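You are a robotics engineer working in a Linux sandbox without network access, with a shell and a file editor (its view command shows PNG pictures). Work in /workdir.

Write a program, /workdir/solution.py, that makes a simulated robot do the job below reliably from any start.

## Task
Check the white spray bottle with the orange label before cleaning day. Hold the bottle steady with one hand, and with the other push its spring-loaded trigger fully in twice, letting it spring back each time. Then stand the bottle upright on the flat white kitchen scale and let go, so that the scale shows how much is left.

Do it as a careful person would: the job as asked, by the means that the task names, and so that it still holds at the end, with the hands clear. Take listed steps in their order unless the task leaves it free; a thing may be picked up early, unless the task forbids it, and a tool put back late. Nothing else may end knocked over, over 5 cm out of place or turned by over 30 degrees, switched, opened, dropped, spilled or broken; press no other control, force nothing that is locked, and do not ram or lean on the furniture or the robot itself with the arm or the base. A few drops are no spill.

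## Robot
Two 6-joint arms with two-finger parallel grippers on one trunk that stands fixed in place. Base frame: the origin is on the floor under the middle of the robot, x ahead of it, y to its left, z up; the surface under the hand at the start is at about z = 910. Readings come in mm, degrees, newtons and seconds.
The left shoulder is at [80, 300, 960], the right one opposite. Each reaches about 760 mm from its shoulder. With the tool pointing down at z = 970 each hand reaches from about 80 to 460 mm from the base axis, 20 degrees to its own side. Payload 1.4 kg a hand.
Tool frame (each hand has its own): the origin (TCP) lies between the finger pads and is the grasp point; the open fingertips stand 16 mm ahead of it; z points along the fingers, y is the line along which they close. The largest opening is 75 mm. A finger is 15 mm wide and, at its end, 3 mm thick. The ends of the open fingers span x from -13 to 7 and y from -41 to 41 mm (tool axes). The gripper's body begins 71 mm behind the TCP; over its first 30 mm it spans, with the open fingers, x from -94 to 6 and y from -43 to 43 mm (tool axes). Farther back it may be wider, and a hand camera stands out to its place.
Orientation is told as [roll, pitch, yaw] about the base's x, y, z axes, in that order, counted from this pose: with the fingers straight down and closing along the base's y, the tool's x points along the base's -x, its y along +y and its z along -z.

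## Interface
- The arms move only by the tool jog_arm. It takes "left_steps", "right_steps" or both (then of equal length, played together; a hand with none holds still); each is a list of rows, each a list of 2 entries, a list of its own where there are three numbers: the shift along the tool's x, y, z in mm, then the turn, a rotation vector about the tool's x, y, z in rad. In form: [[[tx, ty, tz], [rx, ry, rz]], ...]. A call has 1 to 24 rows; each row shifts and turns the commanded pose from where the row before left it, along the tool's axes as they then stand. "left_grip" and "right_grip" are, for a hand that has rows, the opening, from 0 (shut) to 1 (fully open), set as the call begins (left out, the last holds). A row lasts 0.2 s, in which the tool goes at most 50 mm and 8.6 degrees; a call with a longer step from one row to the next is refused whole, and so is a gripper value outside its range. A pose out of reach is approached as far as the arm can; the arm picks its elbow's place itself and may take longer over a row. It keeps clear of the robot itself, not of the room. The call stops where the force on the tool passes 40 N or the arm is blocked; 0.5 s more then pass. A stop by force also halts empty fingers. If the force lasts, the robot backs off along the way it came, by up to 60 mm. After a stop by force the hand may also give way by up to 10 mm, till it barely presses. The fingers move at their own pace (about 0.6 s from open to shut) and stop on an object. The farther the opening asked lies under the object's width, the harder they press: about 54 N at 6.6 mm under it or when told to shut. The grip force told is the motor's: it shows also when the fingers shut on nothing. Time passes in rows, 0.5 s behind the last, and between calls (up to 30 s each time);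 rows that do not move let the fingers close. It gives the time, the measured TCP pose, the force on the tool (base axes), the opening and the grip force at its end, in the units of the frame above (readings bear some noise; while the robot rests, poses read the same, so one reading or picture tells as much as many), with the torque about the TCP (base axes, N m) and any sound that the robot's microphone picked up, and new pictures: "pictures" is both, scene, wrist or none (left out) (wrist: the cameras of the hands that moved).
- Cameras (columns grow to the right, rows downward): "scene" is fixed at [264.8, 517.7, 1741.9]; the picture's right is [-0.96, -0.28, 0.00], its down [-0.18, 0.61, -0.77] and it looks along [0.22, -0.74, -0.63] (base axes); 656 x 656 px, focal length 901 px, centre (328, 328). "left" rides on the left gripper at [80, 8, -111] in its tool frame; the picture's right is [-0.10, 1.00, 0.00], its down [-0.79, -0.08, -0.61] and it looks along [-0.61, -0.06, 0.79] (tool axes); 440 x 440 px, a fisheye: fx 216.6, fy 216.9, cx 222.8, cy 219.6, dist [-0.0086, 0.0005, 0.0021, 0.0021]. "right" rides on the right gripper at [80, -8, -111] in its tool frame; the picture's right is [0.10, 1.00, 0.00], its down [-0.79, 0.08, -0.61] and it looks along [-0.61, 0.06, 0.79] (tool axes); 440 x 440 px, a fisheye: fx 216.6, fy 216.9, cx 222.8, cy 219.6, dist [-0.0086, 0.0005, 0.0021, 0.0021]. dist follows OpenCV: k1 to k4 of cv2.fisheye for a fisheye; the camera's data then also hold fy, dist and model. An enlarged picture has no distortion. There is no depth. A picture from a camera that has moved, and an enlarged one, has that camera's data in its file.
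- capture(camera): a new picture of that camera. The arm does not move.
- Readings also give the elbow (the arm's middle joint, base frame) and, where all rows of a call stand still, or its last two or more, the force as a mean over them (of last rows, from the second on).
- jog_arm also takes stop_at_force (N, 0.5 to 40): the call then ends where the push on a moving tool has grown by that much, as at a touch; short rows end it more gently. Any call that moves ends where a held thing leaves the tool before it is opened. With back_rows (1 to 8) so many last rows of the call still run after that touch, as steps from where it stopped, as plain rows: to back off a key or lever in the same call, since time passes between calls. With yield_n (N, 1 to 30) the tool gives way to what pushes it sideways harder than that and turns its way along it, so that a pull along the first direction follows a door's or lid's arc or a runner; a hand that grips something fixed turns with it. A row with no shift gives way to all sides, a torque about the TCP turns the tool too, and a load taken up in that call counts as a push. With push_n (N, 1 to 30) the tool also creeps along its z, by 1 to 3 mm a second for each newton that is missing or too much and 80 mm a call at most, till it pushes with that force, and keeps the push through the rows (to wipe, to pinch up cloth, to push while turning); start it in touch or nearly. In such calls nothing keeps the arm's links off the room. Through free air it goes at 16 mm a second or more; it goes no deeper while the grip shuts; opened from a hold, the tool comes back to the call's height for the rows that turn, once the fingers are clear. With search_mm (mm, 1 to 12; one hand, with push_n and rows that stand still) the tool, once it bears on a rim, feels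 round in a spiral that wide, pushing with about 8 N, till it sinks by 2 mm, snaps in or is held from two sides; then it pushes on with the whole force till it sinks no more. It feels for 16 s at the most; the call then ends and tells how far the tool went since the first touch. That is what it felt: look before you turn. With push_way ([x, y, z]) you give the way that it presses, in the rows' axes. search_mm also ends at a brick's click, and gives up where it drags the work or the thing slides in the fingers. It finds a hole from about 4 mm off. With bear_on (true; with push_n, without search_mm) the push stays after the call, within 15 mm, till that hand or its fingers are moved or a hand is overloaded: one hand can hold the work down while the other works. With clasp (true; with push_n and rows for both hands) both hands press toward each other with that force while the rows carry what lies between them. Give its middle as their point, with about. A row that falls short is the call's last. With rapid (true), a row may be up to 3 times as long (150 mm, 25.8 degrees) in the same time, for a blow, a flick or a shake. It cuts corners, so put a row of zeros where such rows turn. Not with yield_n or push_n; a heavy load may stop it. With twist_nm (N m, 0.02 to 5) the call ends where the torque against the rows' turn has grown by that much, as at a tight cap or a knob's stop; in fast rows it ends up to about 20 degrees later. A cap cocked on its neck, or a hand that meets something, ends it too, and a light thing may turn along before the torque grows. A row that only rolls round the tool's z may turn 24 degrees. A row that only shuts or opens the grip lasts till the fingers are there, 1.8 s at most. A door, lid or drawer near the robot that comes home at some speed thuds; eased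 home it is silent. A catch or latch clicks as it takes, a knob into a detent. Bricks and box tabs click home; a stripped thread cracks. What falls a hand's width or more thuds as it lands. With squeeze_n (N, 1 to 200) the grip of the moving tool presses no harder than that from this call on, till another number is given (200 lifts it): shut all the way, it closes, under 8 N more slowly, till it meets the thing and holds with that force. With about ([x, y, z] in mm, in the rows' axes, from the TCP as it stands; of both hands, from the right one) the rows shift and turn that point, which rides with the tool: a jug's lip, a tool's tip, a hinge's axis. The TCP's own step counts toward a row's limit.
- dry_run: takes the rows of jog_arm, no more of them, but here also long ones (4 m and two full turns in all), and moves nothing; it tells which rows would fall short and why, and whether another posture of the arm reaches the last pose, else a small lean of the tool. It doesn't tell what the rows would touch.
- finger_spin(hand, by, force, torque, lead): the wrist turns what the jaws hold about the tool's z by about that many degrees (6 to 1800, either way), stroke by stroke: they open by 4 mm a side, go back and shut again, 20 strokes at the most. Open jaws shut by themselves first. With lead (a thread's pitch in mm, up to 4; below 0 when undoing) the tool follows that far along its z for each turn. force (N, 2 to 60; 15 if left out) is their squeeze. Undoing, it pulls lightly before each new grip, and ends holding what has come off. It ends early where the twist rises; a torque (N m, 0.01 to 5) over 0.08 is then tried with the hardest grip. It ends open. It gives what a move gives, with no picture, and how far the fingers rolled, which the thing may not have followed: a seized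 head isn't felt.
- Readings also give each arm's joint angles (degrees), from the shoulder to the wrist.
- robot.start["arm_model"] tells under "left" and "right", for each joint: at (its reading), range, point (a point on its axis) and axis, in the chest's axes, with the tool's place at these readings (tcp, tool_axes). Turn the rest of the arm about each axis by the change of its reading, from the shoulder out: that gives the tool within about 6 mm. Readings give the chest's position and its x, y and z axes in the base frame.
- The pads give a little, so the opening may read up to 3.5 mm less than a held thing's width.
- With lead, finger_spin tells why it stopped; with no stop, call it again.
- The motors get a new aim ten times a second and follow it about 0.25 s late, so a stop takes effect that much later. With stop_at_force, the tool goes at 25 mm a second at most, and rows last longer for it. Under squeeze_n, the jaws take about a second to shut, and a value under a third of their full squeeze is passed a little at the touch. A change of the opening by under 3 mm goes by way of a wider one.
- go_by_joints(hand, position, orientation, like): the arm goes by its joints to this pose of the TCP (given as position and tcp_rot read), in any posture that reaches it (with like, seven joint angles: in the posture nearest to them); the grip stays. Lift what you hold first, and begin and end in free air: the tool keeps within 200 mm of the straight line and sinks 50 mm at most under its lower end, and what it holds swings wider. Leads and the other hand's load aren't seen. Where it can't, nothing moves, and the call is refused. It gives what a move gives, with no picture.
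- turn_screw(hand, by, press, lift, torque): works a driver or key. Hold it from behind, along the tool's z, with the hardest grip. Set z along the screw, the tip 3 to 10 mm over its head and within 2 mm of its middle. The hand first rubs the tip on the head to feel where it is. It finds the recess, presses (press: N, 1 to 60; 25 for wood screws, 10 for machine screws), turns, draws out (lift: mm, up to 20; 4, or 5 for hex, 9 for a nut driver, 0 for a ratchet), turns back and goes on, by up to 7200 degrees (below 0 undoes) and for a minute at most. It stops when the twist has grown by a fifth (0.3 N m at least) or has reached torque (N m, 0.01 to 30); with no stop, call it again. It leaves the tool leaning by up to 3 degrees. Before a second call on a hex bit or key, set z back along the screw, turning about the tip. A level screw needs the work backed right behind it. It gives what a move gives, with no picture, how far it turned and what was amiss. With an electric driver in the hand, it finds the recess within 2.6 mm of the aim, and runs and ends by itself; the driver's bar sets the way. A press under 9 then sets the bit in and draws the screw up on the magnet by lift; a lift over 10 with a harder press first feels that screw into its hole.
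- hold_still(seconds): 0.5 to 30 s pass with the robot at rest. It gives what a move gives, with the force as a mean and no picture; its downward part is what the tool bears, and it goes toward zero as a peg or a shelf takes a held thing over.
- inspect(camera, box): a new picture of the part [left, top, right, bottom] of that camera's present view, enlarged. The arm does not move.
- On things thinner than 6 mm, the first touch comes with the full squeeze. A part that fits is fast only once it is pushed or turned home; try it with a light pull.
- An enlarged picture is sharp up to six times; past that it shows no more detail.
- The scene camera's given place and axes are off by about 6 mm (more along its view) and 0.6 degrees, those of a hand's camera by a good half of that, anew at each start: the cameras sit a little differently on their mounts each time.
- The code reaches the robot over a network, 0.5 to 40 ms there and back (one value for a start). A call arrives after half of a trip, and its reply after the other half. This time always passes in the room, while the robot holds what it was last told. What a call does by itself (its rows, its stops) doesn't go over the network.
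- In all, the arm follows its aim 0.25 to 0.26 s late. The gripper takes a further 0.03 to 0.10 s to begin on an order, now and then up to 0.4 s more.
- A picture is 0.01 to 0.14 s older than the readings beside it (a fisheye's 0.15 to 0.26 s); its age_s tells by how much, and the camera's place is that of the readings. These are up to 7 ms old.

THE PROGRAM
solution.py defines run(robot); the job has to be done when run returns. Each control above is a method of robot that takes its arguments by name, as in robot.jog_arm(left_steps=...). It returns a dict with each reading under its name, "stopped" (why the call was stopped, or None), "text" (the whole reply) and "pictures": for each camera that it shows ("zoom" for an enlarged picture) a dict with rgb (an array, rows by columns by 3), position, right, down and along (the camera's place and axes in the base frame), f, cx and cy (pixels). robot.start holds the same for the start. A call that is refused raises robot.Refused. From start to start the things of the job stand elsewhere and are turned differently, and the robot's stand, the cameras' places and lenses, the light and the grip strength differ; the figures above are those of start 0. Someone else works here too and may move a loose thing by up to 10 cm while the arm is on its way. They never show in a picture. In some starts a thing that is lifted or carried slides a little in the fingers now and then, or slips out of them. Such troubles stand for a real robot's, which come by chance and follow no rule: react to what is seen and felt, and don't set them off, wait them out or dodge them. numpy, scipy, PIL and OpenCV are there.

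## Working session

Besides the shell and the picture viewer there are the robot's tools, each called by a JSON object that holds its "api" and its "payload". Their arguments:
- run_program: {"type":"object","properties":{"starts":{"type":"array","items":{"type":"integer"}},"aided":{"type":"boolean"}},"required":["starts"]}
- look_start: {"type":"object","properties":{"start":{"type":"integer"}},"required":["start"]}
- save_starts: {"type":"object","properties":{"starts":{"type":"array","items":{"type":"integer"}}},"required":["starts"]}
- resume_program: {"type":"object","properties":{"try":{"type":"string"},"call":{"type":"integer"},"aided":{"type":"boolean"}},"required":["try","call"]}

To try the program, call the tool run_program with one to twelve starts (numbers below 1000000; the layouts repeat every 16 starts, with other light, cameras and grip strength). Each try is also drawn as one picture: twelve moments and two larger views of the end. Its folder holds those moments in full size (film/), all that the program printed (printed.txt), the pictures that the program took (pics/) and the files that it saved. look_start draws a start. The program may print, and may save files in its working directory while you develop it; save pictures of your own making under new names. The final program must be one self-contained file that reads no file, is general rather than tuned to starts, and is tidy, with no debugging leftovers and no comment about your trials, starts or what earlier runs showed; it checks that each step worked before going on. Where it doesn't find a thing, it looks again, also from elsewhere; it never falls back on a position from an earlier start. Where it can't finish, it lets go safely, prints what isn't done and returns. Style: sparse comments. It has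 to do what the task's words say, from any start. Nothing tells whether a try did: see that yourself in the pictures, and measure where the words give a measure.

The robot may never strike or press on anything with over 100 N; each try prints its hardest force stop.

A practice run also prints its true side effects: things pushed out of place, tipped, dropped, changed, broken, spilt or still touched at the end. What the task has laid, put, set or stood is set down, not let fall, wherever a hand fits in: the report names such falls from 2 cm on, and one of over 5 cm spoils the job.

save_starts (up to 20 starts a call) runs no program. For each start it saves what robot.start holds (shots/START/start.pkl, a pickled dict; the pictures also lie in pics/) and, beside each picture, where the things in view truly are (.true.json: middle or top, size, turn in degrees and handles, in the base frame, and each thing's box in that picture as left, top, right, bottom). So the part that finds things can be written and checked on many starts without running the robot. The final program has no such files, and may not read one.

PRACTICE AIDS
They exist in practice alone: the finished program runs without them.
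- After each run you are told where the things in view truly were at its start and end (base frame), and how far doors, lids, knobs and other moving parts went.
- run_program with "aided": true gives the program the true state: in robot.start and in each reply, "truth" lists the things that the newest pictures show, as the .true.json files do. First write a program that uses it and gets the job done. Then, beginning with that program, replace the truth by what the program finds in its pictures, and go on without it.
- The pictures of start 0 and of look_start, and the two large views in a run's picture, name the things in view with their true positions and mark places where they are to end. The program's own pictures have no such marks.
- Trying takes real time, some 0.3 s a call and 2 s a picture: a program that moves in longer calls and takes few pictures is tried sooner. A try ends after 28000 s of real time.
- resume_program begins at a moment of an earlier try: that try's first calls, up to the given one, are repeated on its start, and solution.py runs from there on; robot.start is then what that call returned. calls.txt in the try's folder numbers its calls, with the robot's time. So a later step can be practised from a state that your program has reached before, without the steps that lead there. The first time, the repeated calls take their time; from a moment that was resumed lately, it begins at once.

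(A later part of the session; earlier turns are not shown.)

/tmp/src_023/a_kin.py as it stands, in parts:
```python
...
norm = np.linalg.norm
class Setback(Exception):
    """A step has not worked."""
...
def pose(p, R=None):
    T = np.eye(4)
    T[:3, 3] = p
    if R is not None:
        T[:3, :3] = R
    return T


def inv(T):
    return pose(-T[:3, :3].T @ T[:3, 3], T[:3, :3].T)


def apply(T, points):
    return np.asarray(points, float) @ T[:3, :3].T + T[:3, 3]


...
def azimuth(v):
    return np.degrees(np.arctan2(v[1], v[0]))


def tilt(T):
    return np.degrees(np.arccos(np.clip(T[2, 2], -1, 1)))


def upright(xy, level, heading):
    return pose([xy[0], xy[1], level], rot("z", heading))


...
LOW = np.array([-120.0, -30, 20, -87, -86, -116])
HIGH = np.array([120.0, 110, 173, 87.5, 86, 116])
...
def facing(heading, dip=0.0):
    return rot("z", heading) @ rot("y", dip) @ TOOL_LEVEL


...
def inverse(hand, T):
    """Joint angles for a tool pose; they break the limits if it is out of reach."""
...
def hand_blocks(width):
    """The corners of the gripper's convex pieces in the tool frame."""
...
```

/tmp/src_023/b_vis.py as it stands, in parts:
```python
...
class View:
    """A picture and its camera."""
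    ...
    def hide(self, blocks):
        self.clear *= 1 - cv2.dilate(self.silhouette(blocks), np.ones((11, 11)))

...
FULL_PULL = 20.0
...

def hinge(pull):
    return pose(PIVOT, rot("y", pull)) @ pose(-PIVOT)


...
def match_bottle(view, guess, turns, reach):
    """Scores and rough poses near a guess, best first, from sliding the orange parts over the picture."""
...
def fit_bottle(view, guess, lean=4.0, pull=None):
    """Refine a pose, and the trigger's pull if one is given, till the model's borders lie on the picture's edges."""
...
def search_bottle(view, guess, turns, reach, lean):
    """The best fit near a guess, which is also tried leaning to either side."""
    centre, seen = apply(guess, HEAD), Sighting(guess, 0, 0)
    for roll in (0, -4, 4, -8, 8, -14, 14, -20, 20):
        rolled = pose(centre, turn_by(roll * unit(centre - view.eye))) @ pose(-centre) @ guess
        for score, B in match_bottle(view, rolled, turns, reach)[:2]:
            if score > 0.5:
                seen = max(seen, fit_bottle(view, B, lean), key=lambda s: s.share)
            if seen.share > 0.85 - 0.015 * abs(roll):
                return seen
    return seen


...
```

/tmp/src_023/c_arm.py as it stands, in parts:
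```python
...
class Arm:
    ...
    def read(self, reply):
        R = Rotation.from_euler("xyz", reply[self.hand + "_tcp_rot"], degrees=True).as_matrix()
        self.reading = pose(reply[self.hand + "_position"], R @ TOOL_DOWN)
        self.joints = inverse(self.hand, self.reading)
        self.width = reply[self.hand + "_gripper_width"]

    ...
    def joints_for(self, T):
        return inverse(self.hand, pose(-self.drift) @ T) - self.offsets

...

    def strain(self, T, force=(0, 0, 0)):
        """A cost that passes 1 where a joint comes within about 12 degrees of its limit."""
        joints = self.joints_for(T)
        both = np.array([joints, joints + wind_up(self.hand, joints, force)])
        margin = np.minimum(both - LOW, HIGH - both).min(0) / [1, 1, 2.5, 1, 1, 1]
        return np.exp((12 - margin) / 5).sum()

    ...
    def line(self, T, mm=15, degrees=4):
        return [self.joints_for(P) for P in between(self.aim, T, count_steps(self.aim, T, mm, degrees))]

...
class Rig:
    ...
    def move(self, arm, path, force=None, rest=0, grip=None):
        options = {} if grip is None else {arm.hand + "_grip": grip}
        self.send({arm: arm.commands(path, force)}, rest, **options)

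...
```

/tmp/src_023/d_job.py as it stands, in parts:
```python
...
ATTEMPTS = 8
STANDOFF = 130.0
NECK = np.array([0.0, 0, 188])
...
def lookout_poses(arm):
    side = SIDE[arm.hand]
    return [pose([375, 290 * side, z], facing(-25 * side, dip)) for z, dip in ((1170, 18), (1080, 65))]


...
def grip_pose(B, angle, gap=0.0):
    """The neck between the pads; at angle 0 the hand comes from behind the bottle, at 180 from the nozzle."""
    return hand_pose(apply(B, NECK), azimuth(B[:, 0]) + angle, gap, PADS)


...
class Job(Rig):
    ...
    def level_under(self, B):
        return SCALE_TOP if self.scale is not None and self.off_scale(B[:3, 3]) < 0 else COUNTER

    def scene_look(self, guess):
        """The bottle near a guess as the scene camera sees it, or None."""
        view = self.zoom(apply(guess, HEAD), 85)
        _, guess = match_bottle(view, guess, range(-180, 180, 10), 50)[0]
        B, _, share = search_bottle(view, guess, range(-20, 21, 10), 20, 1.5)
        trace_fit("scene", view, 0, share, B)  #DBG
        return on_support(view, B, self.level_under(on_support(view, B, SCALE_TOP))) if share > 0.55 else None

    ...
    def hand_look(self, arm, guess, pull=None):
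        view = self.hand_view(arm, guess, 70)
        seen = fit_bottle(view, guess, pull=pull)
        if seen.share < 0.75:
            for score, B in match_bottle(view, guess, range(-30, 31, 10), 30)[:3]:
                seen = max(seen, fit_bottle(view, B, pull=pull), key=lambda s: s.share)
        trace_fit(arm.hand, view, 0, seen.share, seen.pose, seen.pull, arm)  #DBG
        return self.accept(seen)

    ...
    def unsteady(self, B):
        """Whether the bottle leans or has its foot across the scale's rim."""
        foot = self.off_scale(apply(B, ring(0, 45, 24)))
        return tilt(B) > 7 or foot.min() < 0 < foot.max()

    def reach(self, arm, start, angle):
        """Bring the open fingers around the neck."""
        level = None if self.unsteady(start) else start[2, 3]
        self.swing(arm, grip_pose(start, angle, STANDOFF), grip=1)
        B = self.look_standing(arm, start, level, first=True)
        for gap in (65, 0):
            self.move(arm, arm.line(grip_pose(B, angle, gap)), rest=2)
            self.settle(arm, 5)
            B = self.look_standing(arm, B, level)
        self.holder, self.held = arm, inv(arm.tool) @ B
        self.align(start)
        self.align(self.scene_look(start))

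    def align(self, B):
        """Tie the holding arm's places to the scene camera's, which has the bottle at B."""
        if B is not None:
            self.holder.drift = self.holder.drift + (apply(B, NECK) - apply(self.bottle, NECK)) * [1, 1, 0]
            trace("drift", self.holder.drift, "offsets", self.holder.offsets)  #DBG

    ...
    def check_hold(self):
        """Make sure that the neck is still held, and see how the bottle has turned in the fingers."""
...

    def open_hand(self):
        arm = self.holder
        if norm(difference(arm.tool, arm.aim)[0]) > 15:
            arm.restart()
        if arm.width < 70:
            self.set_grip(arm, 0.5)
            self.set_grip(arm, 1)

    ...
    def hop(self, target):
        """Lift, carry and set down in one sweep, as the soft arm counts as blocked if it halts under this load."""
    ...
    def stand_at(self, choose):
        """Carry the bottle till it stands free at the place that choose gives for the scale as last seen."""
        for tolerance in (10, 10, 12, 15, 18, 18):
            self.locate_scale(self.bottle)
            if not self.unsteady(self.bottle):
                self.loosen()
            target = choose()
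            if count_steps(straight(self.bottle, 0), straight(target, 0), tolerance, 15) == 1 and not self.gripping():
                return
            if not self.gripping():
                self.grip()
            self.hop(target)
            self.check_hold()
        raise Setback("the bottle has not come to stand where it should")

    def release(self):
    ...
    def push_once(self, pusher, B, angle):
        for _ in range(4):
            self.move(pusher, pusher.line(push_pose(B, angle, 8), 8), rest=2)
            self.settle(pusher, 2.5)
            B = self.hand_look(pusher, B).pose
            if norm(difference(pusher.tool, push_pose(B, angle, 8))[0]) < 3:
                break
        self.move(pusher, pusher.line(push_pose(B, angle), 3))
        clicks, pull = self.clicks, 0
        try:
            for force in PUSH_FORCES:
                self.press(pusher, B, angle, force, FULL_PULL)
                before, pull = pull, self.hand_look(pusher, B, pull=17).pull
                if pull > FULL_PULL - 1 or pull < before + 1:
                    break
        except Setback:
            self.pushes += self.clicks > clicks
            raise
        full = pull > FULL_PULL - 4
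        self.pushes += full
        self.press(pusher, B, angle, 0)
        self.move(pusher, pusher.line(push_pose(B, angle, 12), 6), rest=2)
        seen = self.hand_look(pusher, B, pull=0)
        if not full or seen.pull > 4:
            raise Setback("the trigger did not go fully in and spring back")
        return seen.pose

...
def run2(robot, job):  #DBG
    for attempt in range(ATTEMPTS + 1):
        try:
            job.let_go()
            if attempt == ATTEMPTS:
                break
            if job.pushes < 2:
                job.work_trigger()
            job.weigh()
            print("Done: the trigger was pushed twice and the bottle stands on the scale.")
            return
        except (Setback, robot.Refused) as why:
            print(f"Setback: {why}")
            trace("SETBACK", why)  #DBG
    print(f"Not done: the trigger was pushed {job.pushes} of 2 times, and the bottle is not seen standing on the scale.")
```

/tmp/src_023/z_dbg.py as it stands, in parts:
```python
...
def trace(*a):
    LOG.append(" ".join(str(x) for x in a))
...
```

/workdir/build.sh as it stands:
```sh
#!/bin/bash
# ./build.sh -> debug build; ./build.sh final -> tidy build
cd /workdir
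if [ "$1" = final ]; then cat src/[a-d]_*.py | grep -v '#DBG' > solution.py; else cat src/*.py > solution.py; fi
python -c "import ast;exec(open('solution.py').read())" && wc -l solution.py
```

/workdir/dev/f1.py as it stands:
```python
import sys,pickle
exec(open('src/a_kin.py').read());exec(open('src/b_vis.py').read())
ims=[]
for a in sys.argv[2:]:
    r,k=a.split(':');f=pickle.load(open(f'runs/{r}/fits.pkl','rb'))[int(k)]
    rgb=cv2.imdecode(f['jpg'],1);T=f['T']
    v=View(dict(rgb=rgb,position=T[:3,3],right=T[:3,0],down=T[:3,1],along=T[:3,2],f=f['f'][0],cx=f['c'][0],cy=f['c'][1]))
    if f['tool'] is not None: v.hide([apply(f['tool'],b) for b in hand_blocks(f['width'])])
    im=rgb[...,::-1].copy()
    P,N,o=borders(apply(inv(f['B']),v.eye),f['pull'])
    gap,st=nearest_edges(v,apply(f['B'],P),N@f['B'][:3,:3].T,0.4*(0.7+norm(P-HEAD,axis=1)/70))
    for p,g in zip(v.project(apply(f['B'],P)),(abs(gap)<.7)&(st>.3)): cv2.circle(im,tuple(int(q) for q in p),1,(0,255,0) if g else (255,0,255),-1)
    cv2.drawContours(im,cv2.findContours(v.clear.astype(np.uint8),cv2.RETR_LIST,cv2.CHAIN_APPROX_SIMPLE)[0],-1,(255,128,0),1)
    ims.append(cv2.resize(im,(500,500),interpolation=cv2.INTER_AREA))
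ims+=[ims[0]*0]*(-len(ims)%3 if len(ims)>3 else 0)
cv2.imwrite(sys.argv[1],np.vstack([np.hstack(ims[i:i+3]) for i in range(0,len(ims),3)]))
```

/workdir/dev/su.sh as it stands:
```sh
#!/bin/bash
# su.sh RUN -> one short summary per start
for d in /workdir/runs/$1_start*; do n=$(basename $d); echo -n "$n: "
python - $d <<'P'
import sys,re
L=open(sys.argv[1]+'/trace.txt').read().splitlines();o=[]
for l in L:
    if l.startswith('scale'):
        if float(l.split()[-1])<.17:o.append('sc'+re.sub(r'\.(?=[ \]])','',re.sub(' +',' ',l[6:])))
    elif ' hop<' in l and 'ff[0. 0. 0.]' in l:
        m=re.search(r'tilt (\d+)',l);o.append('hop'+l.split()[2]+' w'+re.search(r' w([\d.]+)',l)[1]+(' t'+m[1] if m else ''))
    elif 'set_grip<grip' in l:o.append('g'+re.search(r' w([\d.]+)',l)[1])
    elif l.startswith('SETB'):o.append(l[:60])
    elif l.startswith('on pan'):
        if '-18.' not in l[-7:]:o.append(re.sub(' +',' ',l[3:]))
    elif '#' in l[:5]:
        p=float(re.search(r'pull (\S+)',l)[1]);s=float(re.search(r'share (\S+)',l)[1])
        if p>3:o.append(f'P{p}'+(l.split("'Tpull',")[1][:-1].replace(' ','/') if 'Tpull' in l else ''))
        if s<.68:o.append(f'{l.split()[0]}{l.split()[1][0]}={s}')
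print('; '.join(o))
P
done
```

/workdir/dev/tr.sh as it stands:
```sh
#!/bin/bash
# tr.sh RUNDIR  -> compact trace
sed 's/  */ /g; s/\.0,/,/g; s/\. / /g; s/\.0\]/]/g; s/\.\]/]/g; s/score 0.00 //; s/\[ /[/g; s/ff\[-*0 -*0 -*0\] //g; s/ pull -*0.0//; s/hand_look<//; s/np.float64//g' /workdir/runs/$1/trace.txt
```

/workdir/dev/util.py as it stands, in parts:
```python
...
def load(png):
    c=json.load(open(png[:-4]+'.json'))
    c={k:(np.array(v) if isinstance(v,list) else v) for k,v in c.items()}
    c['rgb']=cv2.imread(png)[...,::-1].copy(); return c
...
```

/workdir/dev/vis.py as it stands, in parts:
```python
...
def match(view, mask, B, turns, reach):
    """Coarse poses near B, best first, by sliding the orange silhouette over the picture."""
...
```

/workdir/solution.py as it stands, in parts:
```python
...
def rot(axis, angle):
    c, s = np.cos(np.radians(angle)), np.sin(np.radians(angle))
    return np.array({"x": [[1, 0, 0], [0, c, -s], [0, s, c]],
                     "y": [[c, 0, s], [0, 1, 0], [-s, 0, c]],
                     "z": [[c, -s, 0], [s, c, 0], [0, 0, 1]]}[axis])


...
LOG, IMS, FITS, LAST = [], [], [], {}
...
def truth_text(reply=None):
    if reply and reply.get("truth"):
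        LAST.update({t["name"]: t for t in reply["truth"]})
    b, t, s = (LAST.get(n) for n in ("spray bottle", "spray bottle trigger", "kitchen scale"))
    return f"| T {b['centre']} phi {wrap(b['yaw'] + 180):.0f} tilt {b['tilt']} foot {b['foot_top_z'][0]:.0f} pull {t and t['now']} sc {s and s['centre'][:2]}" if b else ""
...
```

```bash
cd /workdir; dev/tr.sh 025_start42 | tail -32 | cut -c1-220; N=$(grep -c '^   #' runs/025_start42/trace.txt); python dev/f1.py /tmp/o.png 025_start42:$((N-3)) 025_start42:$((N-2)) 025_start42:$((N-1))
```

```text
 #10 scene scene_look<check_hold share 0.81 head[556.6 24.4 1151.5] phi -171.4 tilt 0.1 | T [565, 35, 1045] phi -171 tilt 1 foot 910 pull -0.0 sc [560, -127]
drift [-7.7 -12.3 0 ] offsets [0 0.1 -0.3 -0.3 -1.4 -2.1]
46.6 set_grip<open_hand l [561 17 1098] az 10 e[-0.3 1.2 2.2][0.2 0.2 0.1] F[-0 0 0] w37.8 | T [564, 37, 1045] phi -171 tilt 0 foot 910 sc [560, -127]
48.3 set_grip<open_hand l [561 17 1098] az 10 e[-0.4 1 2.2][0.2 0.2 0.1] F[0 -0 1] w74.8 | T [564, 37, 1045] phi -171 tilt 0 foot 910 sc [560, -127]
 #11 left look_standing share 0.99 head[563 19.4 1140.4] phi -170.8 tilt 0.3 neck[-0.2 1.9 2.6] tip[-12.6 1.8 194 ] 
 #12 scene scene_look<loosen share 0.87 head[556.4 27.6 1150.6] phi -171.3 tilt 0.9 | T [564, 37, 1045] phi -171 tilt 0 foot 910 pull -0.0 sc [560, -127]
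drift [-7 -10.7 0 ] offsets [0 0.1 -0.3 -0.4 -1.4 -2.1]
50.6 set_grip<grip l [562 19 1098] az 10 e[-0 1.7 2.1][0.1 0.2 0.3] F[-0 -1 -0] w30.1 | T [564, 36, 1045] phi -171 tilt 1 foot 910 sc [560, -127]
51.6 hop<run2 l [562 19 1098] az 10 e[-0.2 1.5 2.9][-0 -0 0.4] ff[0 0 2.9] F[-5 5 -2] w30.1 | T [565, 36, 1045] phi -171 tilt 1 foot 910 sc [560, -127]
56.9 hop<run2 l [557 62 1105] az -70 e[-0.8 -0.1 9.5][-0.4 -0.7 0 ] F[-0 -1 3] w31.9 | T [562, 83, 1046] phi 109 tilt 3 foot 909 sc [560, -127]
 #13 scene scene_look<check_hold share 0.82 head[551.8 64 1148.4] phi 108.3 tilt 3.2 | T [562, 83, 1046] phi 109 tilt 3 foot 909 pull -0.0 sc [560, -127]
drift [-6.8 -9.8 0 ] offsets [0 0.1 -0.3 -0.4 -1.4 -2.1]
59.6 set_grip<open_hand l [558 63 1106] az -69 e[0.1 0.1 10 ][-0.5 -0.7 0.3] F[1 -0 0] w37.8 | T [564, 88, 1045] phi 109 tilt 2 foot 910 sc [560, -127]
61.3 set_grip<open_hand l [557 63 1106] az -69 e[-0.2 0.2 10 ][-0.5 -0.7 0.1] F[-0 1 0] w75.1 | T [567, 89, 1045] phi 109 tilt 0 foot 910 sc [560, -127]
 #14 left look_standing share 0.98 head[565.3 66.8 1141.2] phi 108.6 tilt 0.8 neck[6.3 9.2 -1.6] tip[-15.9 8.7 201.2] 
 #15 scene scene_look<loosen share 0.80 head[559.4 75.1 1147.9] phi 108.2 tilt 0.9 | T [567, 89, 1045] phi 109 tilt 0 foot 910 pull -0.0 sc [560, -127]
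drift [-7.1 -5.4 0 ] offsets [-0 0.1 -0.4 -0.2 -1.8 -2.3]
63.3 grip<run2 l [564 74 1095] az -70 e[0.3 -0.2 -2.7][-0.1 0.5 -0.1] F[-5 -0 0] w75.1 | T [567, 89, 1045] phi 109 tilt 0 foot 910 sc [560, -127]
64.3 settle<grip l [564 74 1096] az -70 e[0.5 0.1 -2.3][-0 0.2 -0 ] F[-3 -0 0] w75.1 | T [567, 89, 1045] phi 109 tilt 0 foot 910 sc [560, -127]
 #16 left grip share 0.96 head[565.2 72.2 1140.5] phi 108.7 tilt 0.5 neck[-2.3 0.9 3 ] tip[-12.5 0.6 191.9] 
65.7 grip<run2 l [566 76 1094] az -69 e[1.8 0.3 -3.3][0.2 0.1 -0 ] F[1 -0 0] w75.1 | T [567, 89, 1045] phi 109 tilt 0 foot 910 sc [560, -127]
66.6 settle<grip l [566 76 1095] az -69 e[1.6 0.1 -2.8][0.2 0.1 0.1] F[4 -1 -1] w75.1 | T [567, 89, 1045] phi 109 tilt 0 foot 910 sc [560, -127]
67.5 settle<grip l [564 76 1098] az -69 e[-0.2 0.2 0.3][-0.1 -0.5 0.1] F[8 -1 -1] w75.1 | T [567, 89, 1045] phi 109 tilt 0 foot 910 sc [560, -127]
 #17 left grip share 0.97 head[564.9 72.2 1141.2] phi 108.8 tilt 0.5 neck[-0.4 -0.3 4.3] tip[-10.9 -0.6 193.6] 
69.5 set_grip<grip l [564 76 1098] az -69 e[-0.1 0.4 0.1][-0.2 -0.3 0.1] F[5 -1 0] w29.9 | T [568, 89, 1045] phi 109 tilt 0 foot 910 sc [560, -127]
70.5 hop<run2 l [564 77 1099] az -69 e[0 0.8 0.9][-0.2 -0.5 0.2] ff[0 0 2.9] F[1 -1 -3] w29.9 | T [568, 89, 1045] phi 109 tilt 0 foot 910 sc [560, -127]
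75.8 hop<run2 l [559 23 1104] az 12 e[-1.4 0.4 8.5][-0.6 -0.7 -0.1] F[-1 2 3] w29.1 | T [555, 34, 1050] phi -171 tilt 8 foot 908 sc [560, -127]
 #18 scene scene_look<check_hold share 0.82 head[560.2 27.4 1154 ] phi -172.0 tilt 8.2 | T [555, 34, 1050] phi -171 tilt 8 foot 908 pull -0.0 sc [560, -127]
drift [-5.1 -13.1 0 ] offsets [-0 0.1 -0.4 -0.2 -1.8 -2.3]
78.2 set_grip<open_hand l [561 15 1105] az 12 e[-1.5 0.2 8.6][-0.6 -0.7 -0.3] F[-0 0 1] w37.5 | T [543, 32, 1045] phi -172 tilt 0 foot 910 sc [560, -127]
79.9 set_grip<open_hand l [562 15 1104] az 12 e[-1.2 0.1 8 ][-0.8 -0.6 -0.2] F[-2 0 1] w74.6 | T [545, 26, 1045] phi -164 tilt 0 foot 910 sc [560, -127]
 #19 left look_standing share 0.77 head[548.3 7.5 1139.2] phi -161.0 tilt 9.1 neck[2.4 -5.4 -21.9] tip[-34 -0.8 206.6] 
```

View /tmp/o.png

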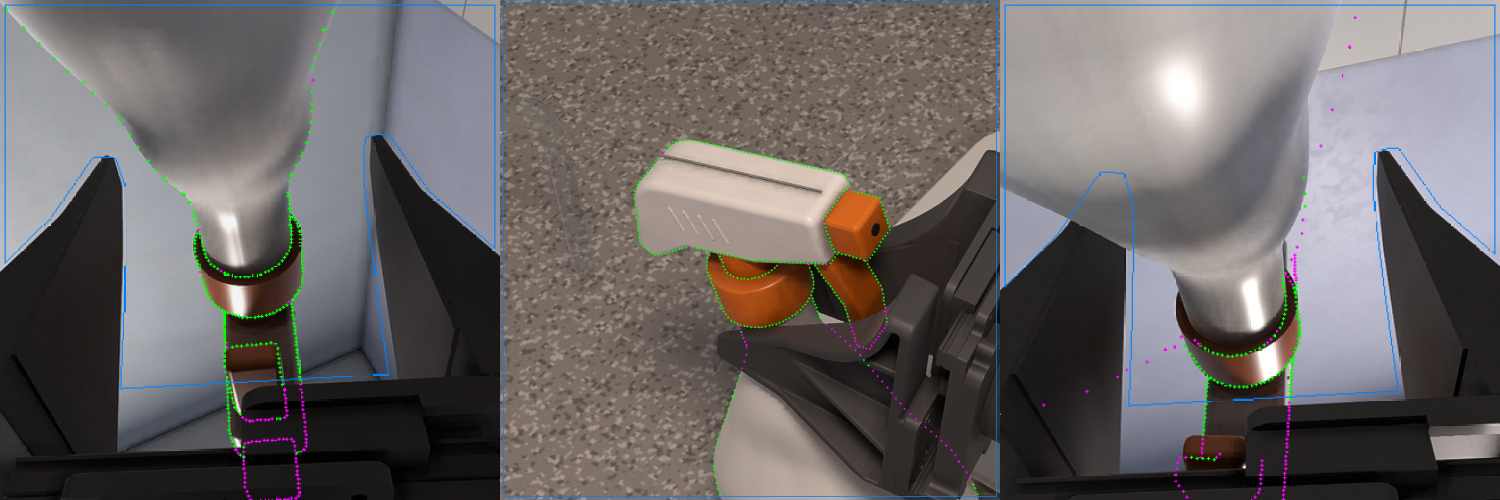

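```bash
cd /workdir; python - <<'E'
import re
p='src/d_job.py'; s=open(p).read()
def rep(a,b):
    global s
    assert s.count(a)==1,(s.count(a),a); s=s.replace(a,b)
rep('''        for gap in (65, 0):
            self.move(arm, arm.line(grip_pose(B, angle, gap)), rest=2)
''','''        far_off = norm(apply(B, NECK) - apply(start, NECK)) > 40
        for gap in [STANDOFF] * int(far_off) + [65, 0]:
            if far_off and not arm.reaches(grip_pose(B, angle, gap)):
                raise Setback("the bottle has been moved out of this grip's reach")
            self.move(arm, arm.line(grip_pose(B, angle, gap)), rest=2)
''')
rep('''        self.align(start)
        self.align(self.scene_look(start))
''','''        seen = self.scene_look(start)
        self.align(start)
        self.align(self.scene_look(B) if seen is None and far_off else seen)
''')
rep('''    def open_hand(self):
''','''    def straighten(self):
        """Tip the held bottle about its foot, if it has landed leaning."""
        arm, B = self.holder, self.bottle
        flat = upright(B[:2, 3], self.level_under(B), azimuth(B[:, 0]))
        if tilt(B) > 3.5 and not self.unsteady(flat):
            self.move(arm, arm.line(flat @ inv(self.held), 8), rest=2)

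    def open_hand(self):
''')
rep('''            self.hop(target)
            self.check_hold()
''','''            self.hop(target)
            self.check_hold()
            self.straighten()
''')
rep('''                before, pull = pull, self.hand_look(pusher, B, pull=17).pull
''','''                before, pull = pull, max(pull, self.hand_look(pusher, B, pull=17).pull)
''')
rep('''        full = pull > FULL_PULL - 4
''','''        full = pull > FULL_PULL - 2 or self.clicks > clicks
''')
rep('''    for attempt in range(ATTEMPTS + 1):''','''    for attempt in range(ATTEMPTS + 3):''')
rep('''            if attempt == ATTEMPTS:''','''            if attempt >= ATTEMPTS:''')
open(p,'w').write(s)
p='src/c_arm.py'; s=open(p).read()
rep('''    def strain(self, T''','''    def reaches(self, T):
        joints = self.joints_for(T)
        return ((LOW < joints) & (joints < HIGH)).all()

    def strain(self, T''')
open(p,'w').write(s)
exec(open('src/a_kin.py').read())
np.set_printoptions(precision=0,suppress=True)
for x,z,dip in((375,1170,18),(400,1200,20),(410,1200,20),(375,1080,65)):
    print(x,z,dip,inverse('left',pose([x,290,z],facing(-25,dip))))
E
echo; echo "clicks heard, with the true pull at that moment:"; for d in runs/0{1,2}*_start*; do [ -f $d/trace.txt ] && grep -B1 "heard: click" $d/trace.txt | grep -v -e '!!' -e '^--' | sed -E 's/^[0-9.]+ ([a-z_<]+).* pull ([-0-9.None]+) .*/\1 \2/'; done | cut -c1-60 | sort | uniq -c | sort -rn | head -20
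echo "presses without a click:"; for d in runs/0{1,2}*_start*; do [ -f $d/trace.txt ] && python - $d <<'P'
import sys,re
L=open(sys.argv[1]+'/trace.txt').read().splitlines()+['']
prev=0
for a,b in zip(L,L[1:]):
    m=re.match(r'[\d.]+ \w.* pull ([-\d.]+) sc',a)
    if m:
        p=float(m[1])
        if p>prev+1 and p>3 and 'click' not in b: print(sys.argv[1],prev,p)
        prev=p
P
done | head -20
```

```text
375 1170 18 [ 16. -29. 109.  33. -38.  15.]
400 1200 20 [ 13. -20.  95.  40. -36.  15.]
410 1200 20 [ 13. -18.  94.  39. -35.  15.]
375 1080 65 [  1.   1.  81.  75. -11.  23.]

clicks heard, with the true pull at that moment:
     64 press<push_once 20.0
     16 press<work_trigger 20.0
      1 press<work_trigger 12.6
presses without a click:
runs/011_start6 12.6 15.7
runs/011_start6 15.7 20.0
```

```bash
cd /workdir; cat > dev/t9.py <<'E'
import sys,pickle,glob,os
from multiprocessing import Pool
exec(open('src/a_kin.py').read());exec(open('src/b_vis.py').read())
cv2.setNumThreads(1)
def job(d):
    F=pickle.load(open(d,'rb'));out=[]
    for k,f in enumerate(F):
        t=f['truth'].get('spray bottle trigger',{}).get('now',0)
        if f['cam']=='scene' or t<5: 
            if f['cam']!='scene': guess=f['B']
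            continue
        rgb=cv2.imdecode(f['jpg'],1);T=f['T']
        v=View(dict(rgb=rgb,position=T[:3,3],right=T[:3,0],down=T[:3,1],along=T[:3,2],f=f['f'][0],cx=f['c'][0],cy=f['c'][1]))
        v.hide([apply(f['tool'],b) for b in hand_blocks(f['width'])])
        a=fit_bottle(v,guess,pull=17)
        r=[a]+[fit_bottle(v,a.pose,pull=p) for p in (14,20)]
        best=max(r,key=lambda s:s.share)
        out.append((d[5:-9],k,t,[(round(float(s.pull),1),round(float(s.share),2)) for s in r],round(float(best.pull),1)))
    return out
with Pool(os.cpu_count()) as p: R=sum(p.map(job,sorted(glob.glob('runs/019*/fits.pkl')+glob.glob('runs/02[0-3]*/fits.pkl'))),[])
print(len(R))
for r in R:
    if max(abs(p-r[2]) for p,_ in r[3])>1.6: print(r)
print(np.percentile([r[4] for r in R],[0,5,50,95,100]), np.percentile([r[3][2][0] for r in R],[0,5,50,95,100]))
E
OMP_NUM_THREADS=1 OPENBLAS_NUM_THREADS=1 python dev/t9.py
```

```text
67
('019_start13', 24, 20.0, [(23.4, 0.32), (21.8, 0.48), (22.0, 0.47)], 21.8)
('019_start15', 13, 20.0, [(22.8, 0.68), (20.1, 0.82), (20.1, 0.82)], 20.1)
('019_start15', 16, 20.0, [(28.7, 0.63), (28.3, 0.65), (28.6, 0.65)], 28.6)
('020_start18', 14, 20.0, [(22.7, 0.61), (19.7, 0.84), (19.7, 0.84)], 19.7)
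('020_start19', 14, 20.0, [(22.0, 0.71), (20.3, 0.85), (20.3, 0.85)], 20.3)
('020_start21', 14, 20.0, [(13.8, 0.44), (14.0, 0.42), (19.5, 0.39)], 13.8)
('020_start22', 13, 20.0, [(23.5, 0.62), (24.3, 0.61), (23.8, 0.63)], 23.8)
('020_start22', 19, 20.0, [(27.8, 0.56), (27.3, 0.59), (27.6, 0.6)], 27.6)
('020_start24', 14, 20.0, [(26.1, 0.58), (20.4, 0.91), (20.5, 0.92)], 20.5)
('020_start30', 18, 20.0, [(21.6, 0.8), (21.6, 0.8), (21.7, 0.8)], 21.6)
('022_start30', 14, 20.0, [(8.6, 0.82), (20.8, 0.88), (20.8, 0.88)], 20.8)
('023_start32', 12, 20.0, [(22.6, 0.72), (20.3, 0.87), (20.3, 0.87)], 20.3)
[13.8  19.4  20.1  21.74 28.6 ] [19.3  19.43 20.2  21.91 28.6 ]
```

```bash
cd /workdir; python - <<'E'
p='src/d_job.py'; s=open(p).read()
def rep(a,b):
    global s
    assert s.count(a)==1,(s.count(a),a); s=s.replace(a,b)
rep('''        full = pull > FULL_PULL - 2 or self.clicks > clicks
''','''        full = pull > FULL_PULL - 3
''')
rep('''                if pull > FULL_PULL - 1 or pull < before + 1:
''','''                if pull > FULL_PULL - 1 or FULL_PULL - 3 < pull < before + 1:
''')
rep('''            for score, B in match_bottle(view, guess, range(-30, 31, 10), 30)[:3]:
                seen = max(seen, fit_bottle(view, B, pull=pull), key=lambda s: s.share)
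''','''            for _, B in match_bottle(view, guess, range(-30, 31, 10), 30)[:3]:
                seen = better(seen, fit_bottle(view, B, pull=pull))
        if pull is not None:
            seen = better(seen, fit_bottle(view, seen.pose, pull=pull))
''')
rep('''    return [pose([375, 290 * side, z], facing(-25 * side, dip)) for z, dip in ((1170, 18), (1080, 65))]
''','''    return [pose([x, 290 * side, z], facing(-25 * side, dip)) for x, z, dip in ((400, 1200, 20), (375, 1080, 65))]
''')
open(p,'w').write(s)
p='src/b_vis.py'; s=open(p).read()
rep('''seen = max(seen, fit_bottle(view, B, lean), key=lambda s: s.share)''','''seen = better(seen, fit_bottle(view, B, lean))''')
rep('''def hinge(pull):''','''def better(a, b):
    return b if b.share > a.share else a


def hinge(pull):''')
open(p,'w').write(s)
E
./build.sh; cat >> solution.py <<'E'

# experiment: the first survey reports the bottle 100 mm off, as if it had been moved afterwards
_survey = Job.survey
def _fake(self):
    B = _survey(self)
    if not LAST.get("faked"):
        LAST["faked"] = True
        a = (B[0, 3] * 1000) % 360
        print("fake move toward", round(a))
        B = pose(-95 * rot("z", a)[:, 0]) @ B
    return B
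Job.survey = _fake
E
```

```text
1199 solution.py
```

{"api": "run_program", "payload": {"starts": [45,47,48,49,58], "aided": true}}

```text
start 45: the program ran to its end; ended at 161 s after 126 calls; force stops 0; side effects: none; picture: runs/026_start45/film.png
truly, at the start (base frame, mm): spray bottle middle [583.0, 35.0, 1045.0], turned 35.0 degrees; spray bottle trigger middle [553.0, 13.0, 1135.0], turned to -0.0 degrees (shut 0.0, open 20.0); kitchen scale pan top [578.0, -256.0, 928.0], turned -90.0 degrees; kitchen scale tare button middle [474.0, -311.0, 929.0], slid to -0.0 (shut 0.0, open 2.0); washing machine power button middle [442.0, -292.0, 760.0], slid to -0.0 (shut 0.0, open 2.0); washing machine start button middle [442.0, -397.0, 760.0], slid to -0.0 (shut 0.0, open 2.0); washing machine program dial middle [434.0, -137.0, 776.0], turned to 0.0 degrees (shut 0.0, open 315.0); kitchen scale middle [560.0, -256.0, 919.0], turned -90.0 degrees; washing machine soap drawer middle [525.0, 44.0, 770.0], slid to 0.0 (shut 0.0, open 200.0)
truly, at the end (base frame, mm): spray bottle middle [578.0, -259.0, 1063.0], turned 33.0 degrees; spray bottle trigger middle [547.0, -279.0, 1153.0], turned to -0.0 degrees (shut 0.0, open 20.0); kitchen scale pan top [578.0, -256.0, 928.0], turned -90.0 degrees; kitchen scale tare button middle [474.0, -311.0, 929.0], slid to -0.0 (shut 0.0, open 2.0); kitchen scale middle [560.0, -256.0, 919.0], turned -90.0 degrees; washing machine power button middle [442.0, -292.0, 760.0], slid to -0.0 (shut 0.0, open 2.0); washing machine start button middle [442.0, -397.0, 760.0], slid to -0.0 (shut 0.0, open 2.0); washing machine program dial middle [434.0, -137.0, 776.0], turned to 0.0 degrees (shut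 0.0, open 315.0); washing machine soap drawer middle [525.0, 44.0, 770.0], slid to 0.0 (shut 0.0, open 200.0)
truly, parts that move: spray bottle trigger turns from 0 (shut) to 20 (open) degrees: -0 at the start, -0 to 20 on the way, -0 at the end; kitchen scale tare button slides from 0 (shut) to 2 (open) mm: -0 at the start, -0 to -0 on the way, -0 at the end; washing machine power button slides from 0 (shut) to 2 (open) mm: -0 at the start, -0 to -0 on the way, -0 at the end; washing machine start button slides from 0 (shut) to 2 (open) mm: -0 at the start, -0 to -0 on the way, -0 at the end; washing machine program dial turns from 0 (shut) to 315 (open) degrees: 0 at the start, 0 to 0 on the way, 0 at the end; washing machine soap drawer slides from 0 (shut) to 200 (open) mm: 0 at the start, 0 to 0 on the way, 0 at the end; washer inlet tap turns from 0 (shut) to 90 (open) degrees: 90 at the start, 90 to 90 on the way, 90 at the end; washer mains rocker turns from -7 (shut) to 7 (open) degrees: 7 at the start, 7 to 7 on the way, 7 at the end
fake move toward 113
Done: the trigger was pushed twice and the bottle stands on the scale.

start 47: the program ran to its end; ended at 102 s after 78 calls; force stops 0; side effects: none; picture: runs/026_start47/film.png
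truly, at the start (base frame, mm): spray bottle middle [690.0, 41.0, 1045.0], turned -94.0 degrees; spray bottle trigger middle [693.0, 78.0, 1135.0], turned to -0.0 degrees (shut 0.0, open 20.0); kitchen scale pan top [617.0, -150.0, 928.0], turned -90.0 degrees; washing machine power button middle [442.0, -292.0, 760.0], slid to -0.0 (shut 0.0, open 2.0); washing machine start button middle [442.0, -397.0, 760.0], slid to -0.0 (shut 0.0, open 2.0); kitchen scale tare button middle [513.0, -205.0, 929.0], slid to -0.0 (shut 0.0, open 2.0); washing machine program dial middle [434.0, -137.0, 776.0], turned to 0.0 degrees (shut 0.0, open 315.0); kitchen scale middle [599.0, -150.0, 919.0], turned -90.0 degrees; washing machine soap drawer middle [525.0, 44.0, 770.0], slid to 0.0 (shut 0.0, open 200.0)
truly, at the end (base frame, mm): spray bottle middle [617.0, -150.0, 1063.0], turned -96.0 degrees; spray bottle trigger middle [621.0, -113.0, 1153.0], turned to -0.0 degrees (shut 0.0, open 20.0); kitchen scale pan top [617.0, -150.0, 928.0], turned -90.0 degrees; kitchen scale tare button middle [513.0, -205.0, 929.0], slid to -0.0 (shut 0.0, open 2.0); washing machine power button middle [442.0, -292.0, 760.0], slid to -0.0 (shut 0.0, open 2.0); washing machine start button middle [442.0, -397.0, 760.0], slid to -0.0 (shut 0.0, open 2.0); kitchen scale middle [599.0, -150.0, 919.0], turned -90.0 degrees; washing machine program dial middle [434.0, -137.0, 776.0], turned to 0.0 degrees (shut 0.0, open 315.0); washing machine soap drawer middle [525.0, 44.0, 770.0], slid to 0.0 (shut 0.0, open 200.0)
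truly, parts that move: spray bottle trigger turns from 0 (shut) to 20 (open) degrees: -0 at the start, -0 to 20 on the way, -0 at the end; washing machine power button slides from 0 (shut) to 2 (open) mm: -0 at the start, -0 to -0 on the way, -0 at the end; washing machine start button slides from 0 (shut) to 2 (open) mm: -0 at the start, -0 to -0 on the way, -0 at the end; kitchen scale tare button slides from 0 (shut) to 2 (open) mm: -0 at the start, -0 to -0 on the way, -0 at the end; washing machine program dial turns from 0 (shut) to 315 (open) degrees: 0 at the start, 0 to 0 on the way, 0 at the end; washing machine soap drawer slides from 0 (shut) to 200 (open) mm: 0 at the start, 0 to 0 on the way, 0 at the end; washer inlet tap turns from 0 (shut) to 90 (open) degrees: 90 at the start, 90 to 90 on the way, 90 at the end; washer mains rocker turns from -7 (shut) to 7 (open) degrees: 7 at the start, 7 to 7 on the way, 7 at the end
fake move toward 229
Setback: the bottle is not where it was
Done: the trigger was pushed twice and the bottle stands on the scale.

start 48: the program ran to its end; ended at 118 s after 91 calls; force stops 0; side effects: none; picture: runs/026_start48/film.png
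truly, at the start (base frame, mm): spray bottle middle [589.0, -2.0, 1045.0], turned 98.0 degrees; spray bottle trigger middle [595.0, -39.0, 1135.0], turned to -0.0 degrees (shut 0.0, open 20.0); kitchen scale pan top [528.0, -248.0, 928.0], turned -90.0 degrees; kitchen scale middle [510.0, -248.0, 919.0], turned -90.0 degrees; kitchen scale tare button middle [424.0, -303.0, 929.0], slid to -0.0 (shut 0.0, open 2.0); laundry detergent middle [810.0, -330.0, 1051.0], turned -98.0 degrees; measuring jug middle [750.0, -78.0, 982.0], turned -120.0 degrees; lid middle [810.0, -330.0, 1176.0], turned -98.0 degrees; washing machine soap drawer middle [475.0, 44.0, 770.0], slid to 0.0 (shut 0.0, open 200.0)
truly, at the end (base frame, mm): spray bottle middle [522.0, -246.0, 1063.0], turned 38.0 degrees; spray bottle trigger middle [493.0, -268.0, 1153.0], turned to -0.0 degrees (shut 0.0, open 20.0); kitchen scale pan top [528.0, -248.0, 928.0], turned -90.0 degrees; kitchen scale tare button middle [424.0, -303.0, 929.0], slid to -0.0 (shut 0.0, open 2.0); kitchen scale middle [510.0, -248.0, 919.0], turned -90.0 degrees; washing machine power button middle [392.0, -292.0, 760.0], slid to -0.0 (shut 0.0, open 2.0); washing machine start button middle [392.0, -397.0, 760.0], slid to -0.0 (shut 0.0, open 2.0); washing machine program dial middle [384.0, -137.0, 776.0], turned to 0.0 degrees (shut 0.0, open 315.0); washing machine soap drawer middle [475.0, 44.0, 770.0], slid to 0.0 (shut 0.0, open 200.0); laundry detergent middle [810.0, -330.0, 1051.0], turned -98.0 degrees; measuring jug middle [750.0, -78.0, 982.0], turned -120.0 degrees
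truly, parts that move: spray bottle trigger turns from 0 (shut) to 20 (open) degrees: -0 at the start, -0 to 20 on the way, -0 at the end; kitchen scale tare button slides from 0 (shut) to 2 (open) mm: -0 at the start, -0 to -0 on the way, -0 at the end; washing machine soap drawer slides from 0 (shut) to 200 (open) mm: 0 at the start, 0 to 0 on the way, 0 at the end; washer mains rocker turns from -7 (shut) to 7 (open) degrees: 7 at the start, 7 to 7 on the way, 7 at the end; washer inlet tap turns from 0 (shut) to 90 (open) degrees: 90 at the start, 90 to 90 on the way, 90 at the end; tap spout turns from 0 (shut) to 60 (open) degrees: 0 at the start, 0 to 0 on the way, 0 at the end; washing machine power button slides from 0 (shut) to 2 (open) mm: -0 at the start, -0 to -0 on the way, -0 at the end; washing machine start button slides from 0 (shut) to 2 (open) mm: -0 at the start, -0 to -0 on the way, -0 at the end
fake move toward 249
Done: the trigger was pushed twice and the bottle stands on the scale.

start 49: the program ran to its end; ended at 101 s after 82 calls; force stops 0; side effects: none; picture: runs/026_start49/film.png
truly, at the start (base frame, mm): spray bottle middle [551.0, 11.0, 1045.0], turned 74.0 degrees; spray bottle trigger middle [542.0, -25.0, 1135.0], turned to -0.0 degrees (shut 0.0, open 20.0); kitchen scale pan top [578.0, -256.0, 928.0], turned -90.0 degrees; kitchen scale tare button middle [474.0, -311.0, 929.0], slid to -0.0 (shut 0.0, open 2.0); washing machine power button middle [442.0, -342.0, 760.0], slid to -0.0 (shut 0.0, open 2.0); washing machine program dial middle [434.0, -187.0, 776.0], turned to 0.0 degrees (shut 0.0, open 315.0); kitchen scale middle [560.0, -256.0, 919.0], turned -90.0 degrees; washing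 machine soap drawer middle [525.0, -6.0, 770.0], slid to 0.0 (shut 0.0, open 200.0)
truly, at the end (base frame, mm): spray bottle middle [582.0, -251.0, 1063.0], turned 39.0 degrees; spray bottle trigger middle [554.0, -274.0, 1153.0], turned to -0.0 degrees (shut 0.0, open 20.0); kitchen scale pan top [578.0, -256.0, 928.0], turned -90.0 degrees; kitchen scale tare button middle [474.0, -311.0, 929.0], slid to -0.0 (shut 0.0, open 2.0); kitchen scale middle [560.0, -256.0, 919.0], turned -90.0 degrees; washing machine power button middle [442.0, -342.0, 760.0], slid to -0.0 (shut 0.0, open 2.0); washing machine program dial middle [434.0, -187.0, 776.0], turned to 0.0 degrees (shut 0.0, open 315.0); washing machine start button middle [442.0, -447.0, 760.0], slid to -0.0 (shut 0.0, open 2.0); washing machine soap drawer middle [525.0, -6.0, 770.0], slid to 0.0 (shut 0.0, open 200.0)
truly, parts that move: spray bottle trigger turns from 0 (shut) to 20 (open) degrees: -0 at the start, -0 to 20 on the way, -0 at the end; kitchen scale tare button slides from 0 (shut) to 2 (open) mm: -0 at the start, -0 to -0 on the way, -0 at the end; washing machine power button slides from 0 (shut) to 2 (open) mm: -0 at the start, -0 to -0 on the way, -0 at the end; washing machine program dial turns from 0 (shut) to 315 (open) degrees: 0 at the start, 0 to 0 on the way, 0 at the end; washing machine soap drawer slides from 0 (shut) to 200 (open) mm: 0 at the start, 0 to 0 on the way, 0 at the end; washer inlet tap turns from 0 (shut) to 90 (open) degrees: 90 at the start, 90 to 90 on the way, 90 at the end; washer mains rocker turns from -7 (shut) to 7 (open) degrees: 7 at the start, 7 to 7 on the way, 7 at the end; washing machine start button slides from 0 (shut) to 2 (open) mm: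 -0 at the start, -0 to -0 on the way, -0 at the end
fake move toward 65
Done: the trigger was pushed twice and the bottle stands on the scale.

start 58: the program ran to its end; ended at 162 s after 128 calls; force stops 0; side effects: none; picture: runs/026_start58/film.png
truly, at the start (base frame, mm): spray bottle middle [566.0, 40.0, 1045.0], turned 8.0 degrees; spray bottle trigger middle [529.0, 34.0, 1135.0], turned to -0.0 degrees (shut 0.0, open 20.0); kitchen scale pan top [578.0, -127.0, 928.0], turned -90.0 degrees; washing machine power button middle [442.0, -292.0, 760.0], slid to -0.0 (shut 0.0, open 2.0); washing machine start button middle [442.0, -397.0, 760.0], slid to -0.0 (shut 0.0, open 2.0); kitchen scale tare button middle [474.0, -182.0, 929.0], slid to -0.0 (shut 0.0, open 2.0); washing machine program dial middle [434.0, -137.0, 776.0], turned to 0.0 degrees (shut 0.0, open 315.0); kitchen scale middle [560.0, -127.0, 919.0], turned -90.0 degrees; washing machine soap drawer middle [525.0, 44.0, 770.0], slid to 0.0 (shut 0.0, open 200.0)
truly, at the end (base frame, mm): spray bottle middle [572.0, -128.0, 1063.0], turned 65.0 degrees; spray bottle trigger middle [556.0, -161.0, 1153.0], turned to -0.0 degrees (shut 0.0, open 20.0); kitchen scale pan top [578.0, -127.0, 928.0], turned -90.0 degrees; kitchen scale tare button middle [474.0, -182.0, 929.0], slid to -0.0 (shut 0.0, open 2.0); washing machine power button middle [442.0, -292.0, 760.0], slid to -0.0 (shut 0.0, open 2.0); kitchen scale middle [560.0, -127.0, 919.0], turned -90.0 degrees; washing machine start button middle [442.0, -397.0, 760.0], slid to -0.0 (shut 0.0, open 2.0); washing machine program dial middle [434.0, -137.0, 776.0], turned to 0.0 degrees (shut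 0.0, open 315.0); washing machine soap drawer middle [525.0, 44.0, 770.0], slid to 0.0 (shut 0.0, open 200.0)
truly, parts that move: spray bottle trigger turns from 0 (shut) to 20 (open) degrees: -0 at the start, -0 to 20 on the way, -0 at the end; washing machine power button slides from 0 (shut) to 2 (open) mm: -0 at the start, -0 to -0 on the way, -0 at the end; washing machine start button slides from 0 (shut) to 2 (open) mm: -0 at the start, -0 to -0 on the way, -0 at the end; kitchen scale tare button slides from 0 (shut) to 2 (open) mm: -0 at the start, -0 to -0 on the way, -0 at the end; washing machine program dial turns from 0 (shut) to 315 (open) degrees: 0 at the start, 0 to 0 on the way, 0 at the end; washing machine soap drawer slides from 0 (shut) to 200 (open) mm: 0 at the start, 0 to 0 on the way, 0 at the end; washer inlet tap turns from 0 (shut) to 90 (open) degrees: 90 at the start, 90 to 90 on the way, 90 at the end; washer mains rocker turns from -7 (shut) to 7 (open) degrees: 7 at the start, 7 to 7 on the way, 7 at the end
fake move toward 290
Done: the trigger was pushed twice and the bottle stands on the scale.
```

```bash
cd /workdir; dev/su.sh 026; grep -h straighten runs/026*/trace.txt | cut -c1-250; ./build.sh; cat >> solution.py <<'E'

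# experiment: the scene camera shows nothing during the first survey
_survey, _overview = Job.survey, Job.overview
def _fake(self):
    LAST["blind"] = "blind" not in LAST
    try:
        B = _survey(self)
        print("survey", B[:3, 3], round(azimuth(B[:, 0])), self.scale[:3, 3], round(azimuth(self.scale[:, 0])), truth_text())
        return B
    finally:
        LAST["blind"] = False
def _over(self, arm=None):
    v = _overview(self, arm)
    if arm is None and LAST.get("blind"): v.rgb = v.rgb * 0
    return v
Job.survey, Job.overview = _fake, _over
E
```

```text
026_start45: sc[570 380] 0 0.04; g30.0; hopr w30.0 t1; sc[ 552 -242] 0 0.16; g29.9; hopl w29.9 t1; g30.5; P19.8/20.0; P19.7/20.0; sc[ 552 -242] 0 0.09; g30.0; hopr w29.7 t0; g29.6; hopr w29.6 t0; pan [-0.9 1.1 0. ]
026_start47: #1r=0.49; SETBACK the bottle is not where it was; g30.0; hopr w30.0 t0; g30.0; P19.4/20.0; P19.5/20.0; g30.1; hopr w30.1 t0; pan [ 2.4 -4.4 0. ]
026_start48: #5s=0.0; g30.1; hopl w30.5 t1; g30.5; P20.5/20.0; P19.9/20.0; sc[ 486 -270] -90 0.12; g29.9; hopr w29.9 t0; pan [ 0.5 -3.6 0. ]
026_start49: #5s=0.26; g30.1; P19.9/20.0; P19.9/20.0; sc[ 552 -270] -90 0.06; g30.6; hopr w30.6 t0; pan [7. 5.7 0. ]
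026_start58: sc[546 400] -90 0.08; g30.0; hopr w30.8 t1; g30.0; P20.8/20.0; P20.8/20.0; g30.2; hopr w31.6 t3; g29.8; hopr w29.8 t0; pan [-2.3 -1.2 0. ]
1199 solution.py
```

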